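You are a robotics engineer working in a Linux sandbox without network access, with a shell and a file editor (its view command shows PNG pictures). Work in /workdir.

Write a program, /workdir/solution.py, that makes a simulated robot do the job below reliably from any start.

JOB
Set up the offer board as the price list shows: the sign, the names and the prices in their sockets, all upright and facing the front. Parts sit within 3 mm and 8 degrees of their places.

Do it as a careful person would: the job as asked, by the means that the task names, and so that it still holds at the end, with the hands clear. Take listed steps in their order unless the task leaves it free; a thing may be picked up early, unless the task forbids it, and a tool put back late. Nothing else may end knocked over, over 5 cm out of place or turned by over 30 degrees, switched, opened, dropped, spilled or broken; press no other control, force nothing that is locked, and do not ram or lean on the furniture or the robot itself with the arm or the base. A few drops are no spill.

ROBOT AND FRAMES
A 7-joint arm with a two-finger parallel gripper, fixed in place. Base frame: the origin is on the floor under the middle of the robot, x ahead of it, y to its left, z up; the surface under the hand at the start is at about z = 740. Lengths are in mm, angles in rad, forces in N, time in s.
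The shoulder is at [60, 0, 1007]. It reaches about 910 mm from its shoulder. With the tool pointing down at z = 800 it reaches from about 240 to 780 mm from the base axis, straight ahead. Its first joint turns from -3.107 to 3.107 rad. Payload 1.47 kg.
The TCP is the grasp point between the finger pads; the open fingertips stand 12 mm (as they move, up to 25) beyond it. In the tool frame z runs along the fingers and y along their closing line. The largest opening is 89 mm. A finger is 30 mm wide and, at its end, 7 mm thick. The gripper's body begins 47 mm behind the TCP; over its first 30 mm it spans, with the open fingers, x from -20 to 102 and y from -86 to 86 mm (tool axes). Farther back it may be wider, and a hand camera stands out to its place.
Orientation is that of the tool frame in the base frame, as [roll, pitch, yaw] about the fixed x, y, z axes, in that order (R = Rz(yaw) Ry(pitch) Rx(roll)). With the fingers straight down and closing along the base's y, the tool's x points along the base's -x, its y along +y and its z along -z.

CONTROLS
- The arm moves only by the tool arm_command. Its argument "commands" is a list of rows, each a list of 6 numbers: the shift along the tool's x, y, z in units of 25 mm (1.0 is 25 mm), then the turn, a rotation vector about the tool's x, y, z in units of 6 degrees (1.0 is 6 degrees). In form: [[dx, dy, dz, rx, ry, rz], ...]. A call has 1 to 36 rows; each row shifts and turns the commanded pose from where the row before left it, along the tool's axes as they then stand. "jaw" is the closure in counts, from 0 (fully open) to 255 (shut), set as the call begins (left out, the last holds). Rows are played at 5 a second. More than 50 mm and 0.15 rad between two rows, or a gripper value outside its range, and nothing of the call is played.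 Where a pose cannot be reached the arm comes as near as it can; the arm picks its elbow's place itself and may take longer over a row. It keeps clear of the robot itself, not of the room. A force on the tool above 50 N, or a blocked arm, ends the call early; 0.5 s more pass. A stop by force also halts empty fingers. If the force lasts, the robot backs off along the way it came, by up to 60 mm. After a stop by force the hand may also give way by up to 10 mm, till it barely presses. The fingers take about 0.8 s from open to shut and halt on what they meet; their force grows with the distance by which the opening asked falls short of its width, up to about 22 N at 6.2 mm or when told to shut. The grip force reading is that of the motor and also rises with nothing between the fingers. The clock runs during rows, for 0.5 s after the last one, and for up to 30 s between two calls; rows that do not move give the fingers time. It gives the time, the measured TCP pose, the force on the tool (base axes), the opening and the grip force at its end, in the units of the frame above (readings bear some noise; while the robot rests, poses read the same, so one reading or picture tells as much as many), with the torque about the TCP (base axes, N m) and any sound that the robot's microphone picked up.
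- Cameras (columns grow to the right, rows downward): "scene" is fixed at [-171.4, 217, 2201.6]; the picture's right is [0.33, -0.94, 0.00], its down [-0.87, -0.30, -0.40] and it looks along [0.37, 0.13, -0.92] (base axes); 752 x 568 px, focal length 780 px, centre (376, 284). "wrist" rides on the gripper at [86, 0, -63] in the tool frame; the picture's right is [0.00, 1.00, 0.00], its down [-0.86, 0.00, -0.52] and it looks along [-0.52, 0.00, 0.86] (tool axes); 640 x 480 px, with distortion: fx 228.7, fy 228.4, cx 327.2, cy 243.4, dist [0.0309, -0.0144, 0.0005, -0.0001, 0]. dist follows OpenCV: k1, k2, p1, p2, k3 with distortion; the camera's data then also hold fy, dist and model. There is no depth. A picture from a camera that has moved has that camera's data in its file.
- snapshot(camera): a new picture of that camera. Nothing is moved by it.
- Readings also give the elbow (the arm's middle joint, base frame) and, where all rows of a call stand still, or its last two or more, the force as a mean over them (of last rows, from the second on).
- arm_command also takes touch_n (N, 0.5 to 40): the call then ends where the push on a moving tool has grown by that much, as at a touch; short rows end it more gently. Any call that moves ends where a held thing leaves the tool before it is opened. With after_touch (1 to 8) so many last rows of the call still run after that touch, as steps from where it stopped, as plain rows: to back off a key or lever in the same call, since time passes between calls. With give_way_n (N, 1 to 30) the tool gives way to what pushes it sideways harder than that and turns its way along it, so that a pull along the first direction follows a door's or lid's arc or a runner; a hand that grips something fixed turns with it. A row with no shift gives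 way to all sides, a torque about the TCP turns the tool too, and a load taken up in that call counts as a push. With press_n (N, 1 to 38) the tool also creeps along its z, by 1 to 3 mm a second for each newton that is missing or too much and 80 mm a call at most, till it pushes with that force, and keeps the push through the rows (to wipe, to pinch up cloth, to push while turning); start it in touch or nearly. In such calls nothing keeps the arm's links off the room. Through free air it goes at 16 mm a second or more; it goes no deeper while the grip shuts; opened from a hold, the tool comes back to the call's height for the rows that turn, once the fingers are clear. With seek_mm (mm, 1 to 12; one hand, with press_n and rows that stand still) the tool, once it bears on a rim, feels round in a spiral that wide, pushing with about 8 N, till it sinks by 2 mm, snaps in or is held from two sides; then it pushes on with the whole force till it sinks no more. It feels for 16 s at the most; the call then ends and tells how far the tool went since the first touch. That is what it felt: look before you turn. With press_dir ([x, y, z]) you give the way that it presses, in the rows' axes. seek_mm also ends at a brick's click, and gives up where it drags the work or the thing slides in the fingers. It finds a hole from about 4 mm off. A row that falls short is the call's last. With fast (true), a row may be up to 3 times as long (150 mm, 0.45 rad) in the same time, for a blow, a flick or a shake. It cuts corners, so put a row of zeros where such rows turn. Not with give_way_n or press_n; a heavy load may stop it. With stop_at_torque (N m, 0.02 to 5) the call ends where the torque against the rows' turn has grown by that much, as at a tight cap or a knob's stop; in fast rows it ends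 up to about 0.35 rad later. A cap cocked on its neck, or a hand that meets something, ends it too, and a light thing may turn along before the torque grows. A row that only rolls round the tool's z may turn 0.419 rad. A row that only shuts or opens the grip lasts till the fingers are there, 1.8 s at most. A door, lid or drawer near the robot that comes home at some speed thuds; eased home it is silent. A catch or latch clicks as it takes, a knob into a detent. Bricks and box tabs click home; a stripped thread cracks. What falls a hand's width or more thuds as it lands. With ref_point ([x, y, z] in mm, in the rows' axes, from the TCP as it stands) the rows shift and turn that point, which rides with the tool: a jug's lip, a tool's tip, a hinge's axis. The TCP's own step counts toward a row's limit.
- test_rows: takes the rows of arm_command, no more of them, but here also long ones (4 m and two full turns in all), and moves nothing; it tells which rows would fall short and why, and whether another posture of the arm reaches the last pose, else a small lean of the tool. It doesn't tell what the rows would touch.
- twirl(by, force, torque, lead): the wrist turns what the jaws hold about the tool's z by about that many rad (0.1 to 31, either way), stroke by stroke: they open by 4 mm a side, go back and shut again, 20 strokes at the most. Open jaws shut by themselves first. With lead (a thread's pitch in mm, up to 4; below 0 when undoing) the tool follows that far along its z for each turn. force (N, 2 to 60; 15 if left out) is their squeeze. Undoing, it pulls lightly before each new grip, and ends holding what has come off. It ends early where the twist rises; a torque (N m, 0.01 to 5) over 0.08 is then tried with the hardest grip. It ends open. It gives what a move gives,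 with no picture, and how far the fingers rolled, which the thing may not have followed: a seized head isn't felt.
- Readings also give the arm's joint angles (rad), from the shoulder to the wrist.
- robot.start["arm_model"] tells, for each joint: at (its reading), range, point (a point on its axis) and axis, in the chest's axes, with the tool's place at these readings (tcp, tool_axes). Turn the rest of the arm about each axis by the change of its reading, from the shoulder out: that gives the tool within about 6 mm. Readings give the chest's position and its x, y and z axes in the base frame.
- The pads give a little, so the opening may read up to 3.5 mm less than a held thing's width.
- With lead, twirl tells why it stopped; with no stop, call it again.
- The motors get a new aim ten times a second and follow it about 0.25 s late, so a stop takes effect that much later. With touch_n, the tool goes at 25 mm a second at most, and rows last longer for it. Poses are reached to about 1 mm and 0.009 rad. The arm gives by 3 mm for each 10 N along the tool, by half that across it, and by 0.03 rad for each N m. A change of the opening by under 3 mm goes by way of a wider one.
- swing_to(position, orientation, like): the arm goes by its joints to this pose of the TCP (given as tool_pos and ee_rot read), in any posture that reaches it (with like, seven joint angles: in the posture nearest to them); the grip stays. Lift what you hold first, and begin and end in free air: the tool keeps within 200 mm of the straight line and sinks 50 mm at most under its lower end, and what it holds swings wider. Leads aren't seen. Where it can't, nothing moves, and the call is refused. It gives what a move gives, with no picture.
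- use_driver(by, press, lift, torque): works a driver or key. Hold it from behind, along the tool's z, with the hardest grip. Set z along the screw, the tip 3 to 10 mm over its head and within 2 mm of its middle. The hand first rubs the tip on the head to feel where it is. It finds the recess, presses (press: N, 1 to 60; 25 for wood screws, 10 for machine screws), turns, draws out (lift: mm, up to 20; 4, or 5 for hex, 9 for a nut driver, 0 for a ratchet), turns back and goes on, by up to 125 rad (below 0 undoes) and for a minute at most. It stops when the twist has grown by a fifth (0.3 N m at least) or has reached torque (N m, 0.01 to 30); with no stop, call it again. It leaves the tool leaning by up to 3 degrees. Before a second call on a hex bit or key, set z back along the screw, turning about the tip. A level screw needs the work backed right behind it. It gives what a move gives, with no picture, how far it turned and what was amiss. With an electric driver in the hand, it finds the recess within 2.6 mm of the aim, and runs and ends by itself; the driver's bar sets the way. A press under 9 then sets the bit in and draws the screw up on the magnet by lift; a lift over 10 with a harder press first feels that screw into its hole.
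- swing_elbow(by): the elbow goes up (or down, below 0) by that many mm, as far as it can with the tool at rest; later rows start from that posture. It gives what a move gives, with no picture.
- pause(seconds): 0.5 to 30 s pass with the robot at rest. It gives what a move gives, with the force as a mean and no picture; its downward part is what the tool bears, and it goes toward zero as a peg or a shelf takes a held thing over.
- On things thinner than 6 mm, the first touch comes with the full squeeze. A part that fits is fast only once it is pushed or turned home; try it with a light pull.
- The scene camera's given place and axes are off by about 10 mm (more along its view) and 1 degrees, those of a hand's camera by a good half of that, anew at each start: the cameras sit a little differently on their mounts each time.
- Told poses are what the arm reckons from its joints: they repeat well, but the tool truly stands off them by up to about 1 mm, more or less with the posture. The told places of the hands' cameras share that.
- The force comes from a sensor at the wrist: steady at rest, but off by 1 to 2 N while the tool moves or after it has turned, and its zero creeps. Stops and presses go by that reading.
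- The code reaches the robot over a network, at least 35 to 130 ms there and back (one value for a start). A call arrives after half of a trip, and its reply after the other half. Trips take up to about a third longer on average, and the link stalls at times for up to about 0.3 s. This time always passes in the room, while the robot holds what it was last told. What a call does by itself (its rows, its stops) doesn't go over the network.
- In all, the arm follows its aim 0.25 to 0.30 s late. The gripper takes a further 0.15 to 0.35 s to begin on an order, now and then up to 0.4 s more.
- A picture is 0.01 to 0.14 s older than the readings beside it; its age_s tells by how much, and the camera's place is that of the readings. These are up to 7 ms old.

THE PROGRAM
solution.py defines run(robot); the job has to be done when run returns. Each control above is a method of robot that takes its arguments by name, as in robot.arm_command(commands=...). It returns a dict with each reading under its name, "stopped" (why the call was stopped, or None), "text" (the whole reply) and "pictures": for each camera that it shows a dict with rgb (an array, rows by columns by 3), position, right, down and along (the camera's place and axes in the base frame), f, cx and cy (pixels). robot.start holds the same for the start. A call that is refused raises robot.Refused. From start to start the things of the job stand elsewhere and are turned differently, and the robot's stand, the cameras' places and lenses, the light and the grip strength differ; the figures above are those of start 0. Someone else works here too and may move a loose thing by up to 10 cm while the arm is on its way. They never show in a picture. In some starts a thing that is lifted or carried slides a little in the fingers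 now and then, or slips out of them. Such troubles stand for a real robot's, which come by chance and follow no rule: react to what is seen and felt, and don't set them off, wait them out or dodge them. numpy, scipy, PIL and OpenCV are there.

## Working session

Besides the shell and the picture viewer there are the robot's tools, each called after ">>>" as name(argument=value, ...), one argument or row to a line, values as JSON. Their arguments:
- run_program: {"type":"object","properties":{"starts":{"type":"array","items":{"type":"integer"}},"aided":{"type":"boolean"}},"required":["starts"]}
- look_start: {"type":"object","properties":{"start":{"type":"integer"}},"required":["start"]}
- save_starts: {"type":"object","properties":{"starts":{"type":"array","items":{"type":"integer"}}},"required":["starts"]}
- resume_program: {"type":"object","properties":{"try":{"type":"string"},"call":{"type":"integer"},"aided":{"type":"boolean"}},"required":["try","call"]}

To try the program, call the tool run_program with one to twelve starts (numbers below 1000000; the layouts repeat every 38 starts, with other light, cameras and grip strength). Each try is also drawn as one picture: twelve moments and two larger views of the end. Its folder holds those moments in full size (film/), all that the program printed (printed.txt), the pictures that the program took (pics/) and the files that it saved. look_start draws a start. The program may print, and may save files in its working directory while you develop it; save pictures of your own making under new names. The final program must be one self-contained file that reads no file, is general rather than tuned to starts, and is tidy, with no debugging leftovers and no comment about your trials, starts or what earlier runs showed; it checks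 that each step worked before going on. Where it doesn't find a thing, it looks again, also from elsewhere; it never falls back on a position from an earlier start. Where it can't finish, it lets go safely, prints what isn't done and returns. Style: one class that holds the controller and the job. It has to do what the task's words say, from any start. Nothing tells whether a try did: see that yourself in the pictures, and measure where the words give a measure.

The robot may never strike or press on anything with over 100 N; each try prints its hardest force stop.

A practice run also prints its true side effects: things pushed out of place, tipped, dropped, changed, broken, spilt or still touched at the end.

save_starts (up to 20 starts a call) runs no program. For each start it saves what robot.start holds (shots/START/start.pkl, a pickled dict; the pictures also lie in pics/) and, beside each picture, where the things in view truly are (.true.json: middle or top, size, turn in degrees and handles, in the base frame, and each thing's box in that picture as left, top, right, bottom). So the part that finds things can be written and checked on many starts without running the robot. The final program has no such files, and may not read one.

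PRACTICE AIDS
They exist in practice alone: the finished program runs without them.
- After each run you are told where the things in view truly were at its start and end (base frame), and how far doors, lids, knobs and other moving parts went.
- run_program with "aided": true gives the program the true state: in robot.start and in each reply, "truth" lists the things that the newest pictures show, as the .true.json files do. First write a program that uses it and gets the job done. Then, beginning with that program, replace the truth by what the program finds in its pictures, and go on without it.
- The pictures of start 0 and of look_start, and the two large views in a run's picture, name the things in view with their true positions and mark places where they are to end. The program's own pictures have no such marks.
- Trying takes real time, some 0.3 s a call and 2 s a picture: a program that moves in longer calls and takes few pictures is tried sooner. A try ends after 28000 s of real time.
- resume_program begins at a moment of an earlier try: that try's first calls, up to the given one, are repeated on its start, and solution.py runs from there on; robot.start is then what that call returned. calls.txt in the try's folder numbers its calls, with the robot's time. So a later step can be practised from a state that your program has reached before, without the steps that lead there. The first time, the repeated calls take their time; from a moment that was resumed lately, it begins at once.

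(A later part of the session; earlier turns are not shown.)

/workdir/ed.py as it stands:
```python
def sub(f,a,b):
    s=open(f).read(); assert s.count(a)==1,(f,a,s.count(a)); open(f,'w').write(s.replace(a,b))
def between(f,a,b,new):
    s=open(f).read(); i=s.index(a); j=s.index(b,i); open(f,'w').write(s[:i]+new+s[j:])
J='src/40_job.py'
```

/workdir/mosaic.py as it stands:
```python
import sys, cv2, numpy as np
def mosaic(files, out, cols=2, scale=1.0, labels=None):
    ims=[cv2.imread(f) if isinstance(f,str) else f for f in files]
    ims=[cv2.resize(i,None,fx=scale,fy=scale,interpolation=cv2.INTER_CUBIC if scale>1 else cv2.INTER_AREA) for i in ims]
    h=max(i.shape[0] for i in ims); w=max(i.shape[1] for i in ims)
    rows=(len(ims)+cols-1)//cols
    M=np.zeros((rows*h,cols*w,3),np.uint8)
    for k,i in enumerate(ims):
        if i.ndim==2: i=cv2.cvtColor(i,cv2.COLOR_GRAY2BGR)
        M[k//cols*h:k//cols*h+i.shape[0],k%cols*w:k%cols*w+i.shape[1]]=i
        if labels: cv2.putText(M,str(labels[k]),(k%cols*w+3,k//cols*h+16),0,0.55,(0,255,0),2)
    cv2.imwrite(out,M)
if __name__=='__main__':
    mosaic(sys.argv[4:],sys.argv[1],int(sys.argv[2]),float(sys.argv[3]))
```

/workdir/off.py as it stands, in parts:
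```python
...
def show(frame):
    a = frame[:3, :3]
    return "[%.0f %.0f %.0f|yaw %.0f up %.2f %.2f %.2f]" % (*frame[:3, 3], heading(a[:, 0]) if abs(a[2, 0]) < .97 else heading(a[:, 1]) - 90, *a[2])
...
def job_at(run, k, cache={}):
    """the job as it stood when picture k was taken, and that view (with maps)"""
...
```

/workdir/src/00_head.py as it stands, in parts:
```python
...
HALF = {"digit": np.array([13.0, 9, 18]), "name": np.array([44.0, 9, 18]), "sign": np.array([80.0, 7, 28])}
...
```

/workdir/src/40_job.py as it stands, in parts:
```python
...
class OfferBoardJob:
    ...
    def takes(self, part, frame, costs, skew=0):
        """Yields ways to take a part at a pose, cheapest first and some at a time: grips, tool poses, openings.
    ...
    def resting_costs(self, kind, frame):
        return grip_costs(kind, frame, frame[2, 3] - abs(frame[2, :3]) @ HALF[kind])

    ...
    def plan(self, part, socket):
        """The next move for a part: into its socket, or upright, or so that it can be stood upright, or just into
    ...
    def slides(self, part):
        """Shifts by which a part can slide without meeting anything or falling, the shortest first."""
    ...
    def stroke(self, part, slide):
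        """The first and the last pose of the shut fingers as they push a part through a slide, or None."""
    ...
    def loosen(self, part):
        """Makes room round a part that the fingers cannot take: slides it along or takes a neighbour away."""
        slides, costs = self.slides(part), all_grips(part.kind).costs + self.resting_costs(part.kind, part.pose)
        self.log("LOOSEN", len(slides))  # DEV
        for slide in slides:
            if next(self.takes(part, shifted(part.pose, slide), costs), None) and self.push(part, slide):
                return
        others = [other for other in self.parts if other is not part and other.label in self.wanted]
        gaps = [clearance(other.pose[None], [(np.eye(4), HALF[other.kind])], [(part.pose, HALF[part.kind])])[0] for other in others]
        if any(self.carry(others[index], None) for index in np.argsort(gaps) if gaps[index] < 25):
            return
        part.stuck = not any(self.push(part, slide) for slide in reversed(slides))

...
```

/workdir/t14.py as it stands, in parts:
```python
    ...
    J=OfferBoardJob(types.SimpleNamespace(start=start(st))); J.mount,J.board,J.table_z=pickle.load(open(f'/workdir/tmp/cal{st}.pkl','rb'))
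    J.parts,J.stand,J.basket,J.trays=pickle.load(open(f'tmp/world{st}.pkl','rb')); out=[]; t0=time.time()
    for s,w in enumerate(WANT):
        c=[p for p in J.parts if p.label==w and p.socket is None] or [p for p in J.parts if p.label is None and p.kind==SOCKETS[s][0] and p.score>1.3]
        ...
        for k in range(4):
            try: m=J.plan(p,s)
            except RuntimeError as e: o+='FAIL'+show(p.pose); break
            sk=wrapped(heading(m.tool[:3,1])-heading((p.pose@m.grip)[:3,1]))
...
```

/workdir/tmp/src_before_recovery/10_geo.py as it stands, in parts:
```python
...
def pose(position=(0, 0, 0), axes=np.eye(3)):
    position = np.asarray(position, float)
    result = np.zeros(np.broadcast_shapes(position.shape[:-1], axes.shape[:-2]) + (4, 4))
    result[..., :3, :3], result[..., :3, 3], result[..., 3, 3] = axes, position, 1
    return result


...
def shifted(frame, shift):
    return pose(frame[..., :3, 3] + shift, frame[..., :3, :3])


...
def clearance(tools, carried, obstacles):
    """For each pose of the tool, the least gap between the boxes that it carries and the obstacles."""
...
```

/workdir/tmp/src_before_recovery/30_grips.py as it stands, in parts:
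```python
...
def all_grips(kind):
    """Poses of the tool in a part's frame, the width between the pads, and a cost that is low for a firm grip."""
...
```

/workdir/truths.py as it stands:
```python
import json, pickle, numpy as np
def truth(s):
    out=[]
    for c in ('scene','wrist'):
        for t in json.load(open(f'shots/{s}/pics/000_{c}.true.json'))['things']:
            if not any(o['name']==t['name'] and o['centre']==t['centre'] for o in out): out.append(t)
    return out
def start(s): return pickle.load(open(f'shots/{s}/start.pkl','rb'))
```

```bash
cd /workdir && sed -i 's/            try: m=J.plan(p,s)/            m=J.plan(p,s)/; s/            except RuntimeError as e: o+=/            if m is None: o+=/' t14.py && python t14.py | cut -c1-230; cat > t35.py <<'EOF'
from off import *
def report(J):
    for p in J.parts: p.stuck=False
    inv=np.linalg.inv(J.board)
    for p in [p for p in J.parts if p.propped or (p.kind=='sign' and p.pose[2,2]<.5)]:
        t=time.time(); m=J.plan(p,None); print(' ',p.kind,p.label,show(inv@p.pose),'plan',None if m is None else show(inv@m.tool)+' -> '+show(m.target),'%.1fs'%(time.time()-t))
        if m is None:
            t=time.time(); costs=all_grips(p.kind).costs+J.resting_costs(p.kind,p.pose)
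            for s in J.slides(p):
                st=J.stroke(p,s); print('     slide',(s@J.board[:3,:3]).round(),'takeable',next(J.takes(p,shifted(p.pose,s),costs),None) is not None,'stroke',st and show(inv@st[0]))
            for o in J.parts:
                g=clearance(o.pose[None],[(np.eye(4),HALF[o.kind])],[(p.pose,HALF[p.kind])])[0]
                if o is not p and g<25: m=J.plan(o,None); print('     neighbour',o.label,o.socket,round(g),m and show(inv@m.tool))
            print('     finite grips',np.isfinite(costs).sum(),'%.1fs'%(time.time()-t))
for a in sys.argv[1:]:
    run,k=a.split(':'); J,v=job_at(run,int(k)); print(a); report(J)
EOF
python t35.py 014_start0:17 014_start0:255 014_start6:170 014_start22:360
```

```text
[25630, 19044, 15344] 0.39536213874816895
014_start0:17
  name SUGAR [-73 -71 24|yaw 2 up 0.01 -1.00 0.05] plan None 0.3sTraceback (most recent call last):
  File "/workdir/t14.py", line 13, in <module>
    m=J.plan(p,s)
  File "/workdir/job.py", line 1555, in plan
    for skews in SKEWS[:1 if part.propped or part.socket is not None else 2 if kind == "digit" else 3]:
                             ^^^^^^^^^^^^
AttributeError: 'types.SimpleNamespace' object has no attribute 'propped'
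Traceback (most recent call last):
  File "/workdir/t35.py", line 16, in <module>
    run,k=a.split(':'); J,v=job_at(run,int(k)); print(a); report(J)
                                                          ~~~~~~^^^
  File "/workdir/t35.py", line 10, in report
    st=J.stroke(p,s); print('     slide',(s@J.board[:3,:3]).round(),'takeable',next(J.takes(p,shifted(p.pose,s),costs),None) is not None,'stroke',st and show(inv@st[0]))
  File "/workdir/job.py", line 1603, in stroke
    good[good] = clearance(poses, hand, obstacles + own * (share == 0)) > 1.5
                                                    ~~~~^~~~~~~~~~~~~~
TypeError: can't multiply sequence by non-int of type 'numpy.bool'
```

```bash
cd /workdir && cat > e_.py <<'EOF'
from ed import *
sub(J,'obstacles + own * (share == 0)','obstacles if share else obstacles + own')
sub('t14.py',"out=[]; t0=time.time()","out=[]; t0=time.time()\n    for p in J.parts: p.propped=False")
EOF
python e_.py; python t14.py | cut -c1-230; python t35.py 014_start0:17 014_start0:255 014_start6:170 014_start22:360
```

```text
[25630, 19044, 15344] 0.40737104415893555
25 1.4 6:(10,10) 8:(20,20) 5:(-30,-30)
22 1.6 3:(0,0 tight) 0:(0,0 w26)(-30,60 w26)(0,0) 7:(-10,-10) 9:(-30,-30)
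6 1.4 SUG:(-20,70 w36 tight)(50,-40) 0:(-10,-10) 5:(0,0 w26) 0:(20,20) 7:(-20,-20) 9:(-10,-10 w26 tight)
19 15.3 SUG:(50,-40 sk-28)(-40,50) OYS:(-40,50 w36 tight)(-20,70)(-10,-10) SOY:(10,10) 9:(0,0 w26) SPE:(20,20)
7 1.5 SUG:(20,20) 0:(-20,-20 w26)(0,0) OYS:(10,10) SOY:(10,10) SPE:(20,20)
18 1.8 SUG:(-10,-10) 3:(0,0 w26) 0:(0,0 tight) OYS:(-10,-10) 8:(0,0 w26) SOY:(30,30)(10,10) SPE:(40,40)
14 1.1 0:(-40,50 w26)(0,0) 7:(-20,-20)
3 0.9 SUG:(10,10)
13 1.4 3:(10,10 w26) OYS:(-30,60 w36)(-50,40)
15 1.1 0:(-10,-10) SOY:(10,10) 5:(20,20)
21 2.3 3:(30,30 w26) 6:(10,10 w26 tight) SPE:(30,30)
28 3.5 0:(-30,-30) 5:(60,-30 tight)(-30,60)(0,0) 0:(10,10) 5:(10,10)
32 1.2 3:(20,20) 6:(10,10) 8:(-30,-30) SOY:(0,0 tight) 9:(0,0 w26 tight) 5:(-10,-10)
37 1.7 3:(-10,-10) 5:(-20,-20 tight) 8:(20,20 w26) SOY:(50,50) SPE:(10,10)
014_start0:17
  name SUGAR [-73 -71 24|yaw 2 up 0.01 -1.00 0.05] plan None 0.4s
     slide [0. 9. 0.] takeable False stroke [-73 -111 44|yaw 90 up 0.00 0.00 -1.00]
     slide [8. 8. 0.] takeable False stroke [-119 -116 44|yaw 45 up 0.00 0.00 -1.00]
     slide [-8.  8.  0.] takeable False stroke [-31 -113 44|yaw 135 up 0.00 0.00 -1.00]
     slide [ -0. -18.   0.] takeable True stroke None
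     slide [24.  0.  0.] takeable False stroke [-137 -71 44|yaw -0 up 0.00 0.00 -1.00]
     slide [-24.   0.   0.] takeable False stroke [-9 -71 44|yaw 180 up 0.00 0.00 -1.00]
     slide [-17. -17.   0.] takeable True stroke None
     slide [ 17. -17.   0.] takeable True stroke None
     slide [-21. -21.   0.] takeable True stroke None
     slide [ 21. -21.   0.] takeable True stroke None
     slide [-45.   0.   0.] takeable True stroke [-9 -71 44|yaw 180 up 0.00 0.00 -1.00]
     slide [63.  0.  0.] takeable False stroke [-137 -71 44|yaw -0 up 0.00 0.00 -1.00]
     finite grips 560 4.1s
014_start0:255
  name SUGAR [-63 -63 24|yaw -1 up 0.00 -1.00 0.00] plan None 0.3s
     slide [18.  0.  0.] takeable False stroke [-125 -63 45|yaw -90 up 0.00 0.00 -1.00]
     slide [-24.   0.   0.] takeable False stroke None
     slide [-17. -17.   0.] takeable False stroke None
     slide [ -0. -24.   0.] takeable True stroke None
     slide [ 17. -17.   0.] takeable False stroke None
     slide [ 19. -19.   0.] takeable True stroke None
     slide [ -0. -27.   0.] takeable True stroke None
     slide [-30. -30.   0.] takeable True stroke None
     slide [-54.   0.   0.] takeable True stroke None
     neighbour 3 1 18 [12 -81 49|yaw 90 up -0.00 0.00 -1.00]
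     neighbour OYSTER SAUCE 4 12 [-74 -23 89|yaw -0 up -0.00 0.00 -1.00]
     neighbour 5 5 18 [12 -23 81|yaw 90 up -0.00 0.00 -1.00]
     finite grips 508 2.3s
  digit None [102 -81 26|yaw 6 up 0.97 -0.03 0.25] plan [93 -80 56|yaw 180 up -0.10 -0.03 -0.99] -> [224 414 759|yaw -67 up 0.00 0.00 1.00] 0.3s
  digit 9 [64 35 91|yaw 0 up 0.00 0.00 1.00] plan [64 35 109|yaw 0 up -0.00 0.00 -1.00] -> [272 583 763|yaw 70 up 0.00 0.00 1.00] 0.1s
  sign None [-1 233 7|yaw -180 up -0.00 1.00 0.00] plan None 2.2s
     slide [24. -0.  0.] takeable False stroke [-99 224 32|yaw 90 up 0.34 0.00 -0.94]
     slide [17. 17.  0.] takeable False stroke None
     slide [ 0. 24.  0.] takeable False stroke None
     slide [-24.   0.   0.] takeable False stroke [97 224 32|yaw 90 up 0.34 0.00 -0.94]
     slide [-17. -17.   0.] takeable False stroke None
     slide [ -0. -24.   0.] takeable False stroke None
     slide [ 17. -17.   0.] takeable False stroke None
     slide [-17.  17.   0.] takeable False stroke None
     slide [-45.   0.   0.] takeable False stroke [97 224 32|yaw 90 up 0.34 0.00 -0.94]
     slide [-51.  51.   0.] takeable False stroke None
     slide [  -0. -105.    0.] takeable False stroke None
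     slide [120.   0.   0.] takeable False stroke [-99 224 32|yaw 90 up 0.34 0.00 -0.94]
     slide [85. 85.  0.] takeable False stroke None
     slide [  0. 120.   0.] takeable False stroke None
     slide [-85. -85.   0.] takeable False stroke None
     slide [ 85. -85.   0.] takeable False stroke None
     finite grips 124 6.0s
014_start6:170
  digit 0 [22 -5 60|yaw -6 up 1.00 -0.05 -0.00] plan None 0.8s
     slide [0. 9. 0.] takeable False stroke None
     slide [12. -0.  0.] takeable False stroke [-16 -5 93|yaw -180 up 0.00 0.00 -1.00]
     slide [8. 8. 0.] takeable False stroke None
     slide [-8.  8.  0.] takeable True stroke None
     slide [-24.   0.   0.] takeable False stroke [60 -5 93|yaw 0 up 0.00 0.00 -1.00]
     slide [-60.   0.   0.] takeable False stroke [60 -5 93|yaw 0 up 0.00 0.00 -1.00]
     neighbour 5 5 -1 [12 -36 81|yaw -90 up -0.00 0.00 -1.00]
     neighbour 8 6 12 [64 -23 77|yaw 0 up -0.00 0.00 -1.00]
     neighbour 7 9 19 [12 35 113|yaw -90 up -0.00 0.00 -1.00]
     neighbour 9 10 23 [64 35 113|yaw -90 up -0.00 0.00 -1.00]
     finite grips 1818 2.9s
  digit None [104 -100 24|yaw 0 up -0.00 1.00 -0.00] plan [104 -108 48|yaw 90 up -0.17 -0.00 -0.99] -> [480 -147 754|yaw 26 up 0.00 1.00 0.00] 0.3s
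  digit 5 [99 -59 25|yaw -85 up 0.03 -1.00 0.03] plan None 0.5s
     slide [18. -0.  0.] takeable False stroke None
     slide [-24.   0.   0.] takeable False stroke None
     slide [-120.    0.    0.] takeable False stroke None
     neighbour 6 2 5 [62 -81 57|yaw 0 up -0.00 0.00 -1.00]
     neighbour 0 3 -1 [101 -81 63|yaw -180 up -0.17 0.00 -0.98]
     neighbour 8 6 14 [64 -23 77|yaw 0 up -0.00 0.00 -1.00]
     neighbour None None 9 [104 -108 48|yaw 90 up -0.17 -0.00 -0.99]
     finite grips 774 1.7s
  sign SPECIAL OFFER [0 87 134|yaw 0 up 0.00 0.00 1.00] plan [0 87 149|yaw 0 up -0.00 0.00 -1.00] -> [653 -45 769|yaw -4 up 0.00 0.00 1.00] 0.1s
014_start22:360
  name OYSTER SAUCE [-58 -5 57|yaw 2 up -0.00 1.00 0.01] plan None 0.2s
     slide [24.  0.  0.] takeable False stroke [-120 -5 77|yaw 90 up 0.00 0.00 -1.00]
     slide [-24.   0.   0.] takeable False stroke [4 -5 77|yaw -90 up 0.00 0.00 -1.00]
     slide [-17. -17.   0.] takeable True stroke None
     slide [ -0. -24.   0.] takeable True stroke None
     slide [ 17. -17.   0.] takeable False stroke None
     slide [ -0. -27.   0.] takeable True stroke None
     slide [-30. -30.   0.] takeable True stroke None
     slide [ 30. -30.   0.] takeable False stroke None
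     slide [-60.   0.   0.] takeable True stroke [4 -5 77|yaw -90 up 0.00 0.00 -1.00]
     slide [66. -0.  0.] takeable False stroke [-120 -5 77|yaw 90 up 0.00 0.00 -1.00]
     neighbour None None 23 None
     neighbour SOY SAUCE 8 12 [-103 35 113|yaw 0 up -0.00 0.00 -1.00]
     neighbour 7 9 14 [12 15 115|yaw -90 up -0.50 0.00 -0.87]
     finite grips 508 3.7s
  digit None [-38 -57 29|yaw -169 up 1.00 0.00 0.01] plan None 0.8s
     slide [24.  0.  0.] takeable False stroke [-78 -57 61|yaw -180 up 0.00 0.00 -1.00]
     slide [-24.   0.   0.] takeable False stroke [2 -57 61|yaw 0 up 0.00 0.00 -1.00]
     slide [-81.   0.   0.] takeable False stroke [2 -57 61|yaw 0 up 0.00 0.00 -1.00]
     slide [120.  -0.   0.] takeable False stroke [-78 -57 61|yaw -180 up 0.00 0.00 -1.00]
     neighbour SUGAR 0 3 [-74 -81 57|yaw 0 up -0.00 0.00 -1.00]
     neighbour 3 1 17 [12 -81 45|yaw 0 up -0.00 0.00 -1.00]
     neighbour OYSTER SAUCE None 23 None
     finite grips 1868 2.2s
  digit None [102 -24 58|yaw -1 up 0.97 -0.03 0.22] plan [115 -23 76|yaw 179 up 0.05 -0.03 -1.00] -> [297 347 753|yaw -124 up 1.00 0.00 0.00] 0.3s
  digit None [82 -4 66|yaw 1 up 0.01 0.04 -1.00] plan None 0.2s
     slide [0. 9. 0.] takeable False stroke [82 -24 103|yaw -0 up 0.00 0.00 -1.00]
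     slide [11. 11.  0.] takeable False stroke [62 -24 103|yaw -45 up 0.00 0.00 -1.00]
     slide [-11.  11.   0.] takeable False stroke [102 -24 103|yaw 45 up 0.00 0.00 -1.00]
     slide [24.  0.  0.] takeable False stroke [48 -4 92|yaw -180 up 0.00 0.00 -1.00]
     slide [-24.   0.   0.] takeable True stroke [116 -4 92|yaw 0 up 0.00 0.00 -1.00]
     slide [36.  0.  0.] takeable True stroke [48 -4 92|yaw -180 up 0.00 0.00 -1.00]
     slide [-84.   0.   0.] takeable True stroke [116 -4 92|yaw 0 up 0.00 0.00 -1.00]
     neighbour 8 6 0 [51 -23 92|yaw -180 up -0.00 0.00 -1.00]
     neighbour None None 1 [115 -23 76|yaw 179 up 0.05 -0.03 -1.00]
     finite grips 3326 4.2s
  sign None [-0 65 122|yaw 180 up -0.00 0.98 0.19] plan [6 61 142|yaw -174 up 0.49 0.19 -0.85] -> [272 391 820|yaw 62 up -1.00 0.00 0.00] 0.2s
```

```bash
cd /workdir && ls && wc -l src/*.py
```

```text
ba0.py
build.py
cl.py
dev.py
e_.py
ed.py
exp1.py
exp2.py
exp3.py
geo.py
job.py
kin.py
lg.sh
mkglyph.py
mosaic.py
off.py
pics
pv.py
runs
shots
solution.py
src
start0
t1.py
t10.py
t10b.py
t11.py
t12.py
t13.py
t14.py
t2.py
t20.py
t21.py
t22.py
t23.py
t24.py
t25.py
t26.py
t27.py
t28.py
t29.py
t3.py
t30.py
t31.py
t32.py
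t33.py
t34.py
t35.py
t4.py
t5.py
t5b.py
t6.py
t7.py
t8.py
t9.py
t9b.py
tmp
truths.py
    62 src/00_head.py
    28 src/02_glyphs.py
   150 src/10_geo.py
   185 src/20_img.py
    66 src/22_board.py
   169 src/24_parts.py
    84 src/26_furn.py
    39 src/30_grips.py
  1136 src/40_job.py
  1919 total
```

```bash
cd /workdir && cat src/00_head.py src/10_geo.py src/30_grips.py
```

```text
"""Sets up the offer board as the price list shows.

The hand camera is calibrated on the board, reads the list and finds the parts. Each part is then
stood upright if need be, carried to its socket, lined up by sight and set in by touch.
Lengths are in mm. A pose is a 4 x 4 matrix; a thing's own frame has its front towards -y.
"""
import base64
import contextlib
import functools
import itertools
from types import SimpleNamespace as Record

import cv2
import numpy as np
from scipy.optimize import least_squares
from scipy.spatial.transform import Rotation

TABLE_Z = 740.0
SHOULDER = np.array([60.0, 0, 1007])
MAST = np.array([-105.0, 110])
CAMERA = np.array([86.0, 0, -63])
OPEN = 88.8
SKEWS = ((0,), (-15, 15, -28, 28), (-40, 40))
STRETCHED, FOLDED, TWISTED = 0.55, 2.8, 1.5
TRAY_FLOOR, TRAY_RIM = 4.0, 12.0
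HALF = {"digit": np.array([13.0, 9, 18]), "name": np.array([44.0, 9, 18]), "sign": np.array([80.0, 7, 28])}
NAMES = ("SOY SAUCE", "OYSTER SAUCE", "SUGAR", "VINEGAR")
LABELS = {"digit": tuple("0123456789"), "name": NAMES, "sign": ("SPECIAL OFFER",)}

# The board: its steps as (front, back, height), and its sockets as (kind, x, y, rim height, depth),
# row by row from the lowest step, the sign's last.
BOARD_HALF_WIDTH = 130.0
STEPS = ((-101, -43, 15.7), (-43, 15, 47.8), (15, 73, 79.9), (73, 101, 116.0))
SOCKETS = tuple((kind, x, front + 20, top, 7.0) for front, _, top in STEPS[:3]
                for kind, x in (("name", -74), ("digit", 12), ("digit", 64), ("digit", 104))
                ) + (("sign", 0, 87, 116.0, 10.0),)
PEGS = tuple((38, front + 13, top + 3.5) for front, _, top in STEPS[:3])
PLAY, CHAMFER = 0.6, 1.8
SEATED = 3.0
PROBES = 1.7 * np.array([(0, 0), (1, 0), (-1, 0), (0, 1), (0, -1), (1, 1), (-1, -1), (1, -1), (-1, 1)])
ROUNDING = 0.3

# The price list leans back on its stand. Its fields as (x, y, half width, half height), from the middle of its foot.
SHEET_LEAN, SHEET_HALF_WIDTH, SHEET_HEIGHT = 30.0, 210.0, 300.0
FIELDS = tuple((x, y, half, 26.0) for y in (76.6, 132.8, 188.6)
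               for x, half in ((-95.3, 83.0), (26.4, 22.5), (98.4, 22.5), (153.4, 22.5)))
TRAYS = {"grey": (125.0, 105.0), "green": (100.0, 140.0)}
BASKET = (148.0, 215.0, 85.0)

X, Y, Z = np.eye(3)
UPRIGHT, FLAT, ON_END = np.eye(3), np.array([X, -Z, Y]), np.array([Z, Y, -X])
RESTS = (UPRIGHT, ON_END, ON_END.T, FLAT.T, FLAT)
FLIPS = tuple(np.diag(signs) for signs in ((1.0, 1, 1, 1), (1.0, -1, -1, 1), (-1.0, 1, -1, 1), (-1.0, -1, 1, 1)))

# Where the lettering stands on a face or a field of the list: its greatest width and height and how far above
# the middle, then the same and the strength of a bar (the underline, or the Chinese name).
LAYOUTS = {("digit", "top"): (20, 11.8, 1.9, (13, 2, -6.7, 1.0)), ("digit", "front"): (22, 23.5, 4, None),
           ("name", "top"): (75.1, 11.45, 0, None), ("name", "front"): (74.8, 9.75, -3.45, (27, 12.5, 9.4, 0.6)),
           ("sign", "front"): (138.5, 25.5, 6, None),
           ("digit", "list"): (40, 40.5, 0, None), ("name", "list"): (143.5, 24, 0, None)}
PRINTED = 18.0
CORNERS = np.array(list(itertools.product((-1.0, 1.0), repeat=3)))


# ---------------------------------------------------------------- geometry

def turn(axis, degrees):
    return Rotation.from_rotvec(np.multiply.outer(np.radians(degrees), axis)).as_matrix()


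def pose(position=(0, 0, 0), axes=np.eye(3)):
    position = np.asarray(position, float)
    result = np.zeros(np.broadcast_shapes(position.shape[:-1], axes.shape[:-2]) + (4, 4))
    result[..., :3, :3], result[..., :3, 3], result[..., 3, 3] = axes, position, 1
    return result


def level_pose(x, y, z, yaw):
    return pose((x, y, z), turn(Z, yaw))


def tool_axes(yaw, tilt):
    """Fingers down and the camera's side towards yaw; tilt raises that side."""
    return turn(Z, yaw) @ np.diag([1.0, -1, -1]) @ turn(Y, tilt)


def apply(frame, points):
    return np.asarray(points, float) @ frame[:3, :3].T + frame[:3, 3]


def shifted(frame, shift):
    return pose(frame[..., :3, 3] + shift, frame[..., :3, :3])


def nudged(frame, step):
    """The frame after a shift and a turn (a rotation vector), both in its own axes."""
    return frame @ pose(step[:3], Rotation.from_rotvec(step[3:6]).as_matrix())


def step_between(start, end):
    relative = np.linalg.inv(start) @ end
    return np.r_[relative[:3, 3], Rotation.from_matrix(relative[:3, :3]).as_rotvec()]


def apart(first, second):
    """Distance in mm and angle in degrees between two poses."""
    step = step_between(first, second)
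    return np.linalg.norm(step[:3]), np.degrees(np.linalg.norm(step[3:]))


def differences(frames, frame):
    """How unlike a pose each of several is: a degree counts about as much as a millimetre."""
    return np.linalg.norm((frames - frame)[:, :3, 3], axis=1) + 40 * np.linalg.norm((frames - frame)[:, :3, :3], axis=(1, 2))


def heading(vector):
    return np.degrees(np.arctan2(vector[..., 1], vector[..., 0]))


def wrapped(degrees):
    return (degrees + 180) % 360 - 180


def polar(radius, azimuth, z):
    return np.array([SHOULDER[0] + radius * np.cos(np.radians(azimuth)), SHOULDER[1] + radius * np.sin(np.radians(azimuth)), z])


def levelled(frame):
    """The frame turned the least way that stands one of its axes upright."""
    axis = abs(frame[2, :3]).argmax()
    up = frame[:3, axis] * np.sign(frame[2, axis])
    return pose(frame[:3, 3], turn(unit(np.cross(up, Z)), np.degrees(np.arccos(min(up[2], 1)))) @ frame[:3, :3])


def unit(vectors):
    return vectors / (np.linalg.norm(vectors, axis=-1, keepdims=True) + 1e-9)


def ramp(values, low, high):
    return np.clip((values - low) / (high - low), 0, 1)


def grid(*axes):
    return np.stack(np.meshgrid(*axes, indexing="ij"), -1).reshape(-1, len(axes)).astype(float)


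def box(frame, low, high):
    """A box as (pose of its middle, half sizes), from two corners in the given frame."""
    low, high = np.array(low, float), np.array(high, float)
    return frame @ pose((low + high) / 2), abs(high - low) / 2


def box_distance(points, frame, half):
    outside = abs((points - frame[:3, 3]) @ frame[:3, :3]) - half
    return np.linalg.norm(np.maximum(outside, 0), axis=-1) + np.minimum(outside.max(-1), 0)


def box_gaps(frames, halves, others, other_halves):
    """The gap between each box and each of the others, as seen along their faces' normals; below 0 they overlap."""
    axes = np.swapaxes(frames[..., None, :3, :3], -1, -2) @ others[:, :3, :3]
    way = others[:, :3, 3] - frames[..., None, :3, 3]
    own = abs(way[..., None, :] @ frames[..., None, :3, :3])[..., 0, :] - (abs(axes) @ other_halves[..., None])[..., 0]
    theirs = abs(way[..., None, :] @ others[:, :3, :3])[..., 0, :] - (halves[:, None, None] @ abs(axes))[..., 0, :]
    return np.maximum((own - halves[:, None]).max(-1), (theirs - other_halves).max(-1))


def clearance(tools, carried, obstacles):
    """For each pose of the tool, the least gap between the boxes that it carries and the obstacles."""
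    middle = tools[:, :3, 3].mean(0)
    reach = np.linalg.norm(tools[:, :3, 3] - middle, axis=1).max() + 230
    near = [(frame, half) for frame, half in obstacles if box_distance(middle, frame, half) < reach]
    if not near:
        return np.full(len(tools), 50.0)
    frames, halves = map(np.array, zip(*carried))
    return box_gaps(tools[:, None] @ frames, halves, *map(np.array, zip(*near))).min((1, 2))


def screened(points, eye, boxes, margin=0.0):
    """Which points the boxes hide from the eye."""
    hidden = np.zeros(len(points), bool)
    for frame, half in boxes:
        start = (points - frame[:3, 3]) @ frame[:3, :3]
        way = (eye - points) @ frame[:3, :3] + 1e-9
        first, second = (-half - margin - start) / way, (half + margin - start) / way
        enter, leave = np.minimum(first, second).max(1), np.maximum(first, second).min(1)
        hidden |= (enter < leave) & (leave > 0) & (enter < 1)
    return hidden


def board_boxes(board):
    return [box(board, (-BOARD_HALF_WIDTH, front, 0), (BOARD_HALF_WIDTH, back, top)) for front, back, top in STEPS]


def peg_boxes(board):
    return [(board @ pose(peg), np.full(3, 3.5)) for peg in PEGS]


def fingertip(opening):
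    """How far the fingertips stand beyond the TCP: the fingers swing on links 55 mm long."""
    return np.sqrt(55.0 ** 2 - (opening / 2 - 9) ** 2) - 30


def hand_boxes(opening, tool=np.eye(4)):
    """The fingers (first six), then their links, the gripper's body and the camera."""
    tip, inner = fingertip(opening), opening / 2
    finger = (((-15, 0, -13), (15, 7, 0)), ((-15, 0, -38), (15, 13, -13)), ((-15, 0, -52), (15, 19, -38)),
              ((-12, 0, -62), (12, 34, -50)), ((-7, 0, -92), (7, 51 - opening / 9, -60)))
    boxes = [box(tool, (low[0], side * (inner + low[1]), tip + low[2]), (high[0], side * (inner + high[1]), tip + high[2]))
             for low, high in finger for side in (-1, 1)]
    body = (((-26, -51, -90), (28, 51, -47)), ((-38, -49, -150), (38, 49, -90)), ((-40, -55, -185), (40, 40, -150)),
            ((-56, -18, -126), (-26, 18, -80)), ((38, -6, -130), (85, 6, -85)), ((70, -16, -108), (112, 16, -64)))
    return boxes + [box(tool, low, high) for low, high in body]


# ---------------------------------------------------------------- ways to hold a part

@functools.lru_cache(None)
def all_grips(kind):
    """Poses of the tool in a part's frame, the width between the pads, and a cost that is low for a firm grip."""
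    half, poses, widths, costs = HALF[kind], [], [], []
    for axis in np.flatnonzero(half < 30):
        width, first, second = 2 * half[axis], np.eye(3)[axis - 1], np.eye(3)[axis - 2]
        steps = [np.unique(np.r_[0, [way * (h - inset) for inset in (-5.5, -3.5, 0, 3, 7, 11, 15, 28, 50) if inset < h for way in (-1, 1)]])
                 for h in half[[axis - 1, axis - 2]]]
        middles = grid(*steps) @ [first, second]
        pad = grid(np.linspace(-13, 13, 7), [0], np.linspace(-13, 9, 7))
        for side, angle in itertools.product((-1, 1), range(0, 360, 10)):
            closing = side * np.eye(3)[axis]
            axes = np.array([np.cross(closing, first), closing, first]).T @ turn(Y, angle)
            overlap = (abs(middles[:, None] + pad @ axes.T) < half).all(2).mean(1)
            tools = pose(middles - (fingertip(width) - 10) * axes[:, 2], axes)
            keep = (overlap > 0.22) & (clearance(tools, hand_boxes(width)[10:], [(np.eye(4), half)]) > 4)
            poses.append(tools[keep])
            widths.append(np.full(keep.sum(), width))
            costs.append(2 * np.maximum(0.65 - overlap[keep], 0) + np.linalg.norm(middles[keep] * (1, 1, 0.3), axis=1) / 30)
    return Record(poses=np.concatenate(poses), widths=np.concatenate(widths), costs=np.concatenate(costs))


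def grip_costs(kind, frame, floor):
    """What each grip costs at a part that rests on a floor: infinite if the fingers cannot come at it that way."""
    grips = all_grips(kind)
    tools = frame @ grips.poses
    tilt = np.degrees(np.arctan2(tools[:, 2, 0], -tools[:, 2, 2]))
    room = tools[:, 2, 3] + fingertip(grips.widths) * tools[:, 2, 2] - 15 * abs(tools[:, 2, 0]) - floor
    cost = abs(tilt) / 40 + np.maximum(6 - room, 0) / 6
    return np.where((abs(tools[:, 2, 1]) < 0.6) & (tilt > -62) & (tilt < 72) & (room > 2.5), cost, np.inf)


def backed(tools, distance):
    """The poses from which the hand comes to the given ones: partly from behind, partly from above."""
    return shifted(tools, distance * unit(Z - tools[..., :3, 2]))
```

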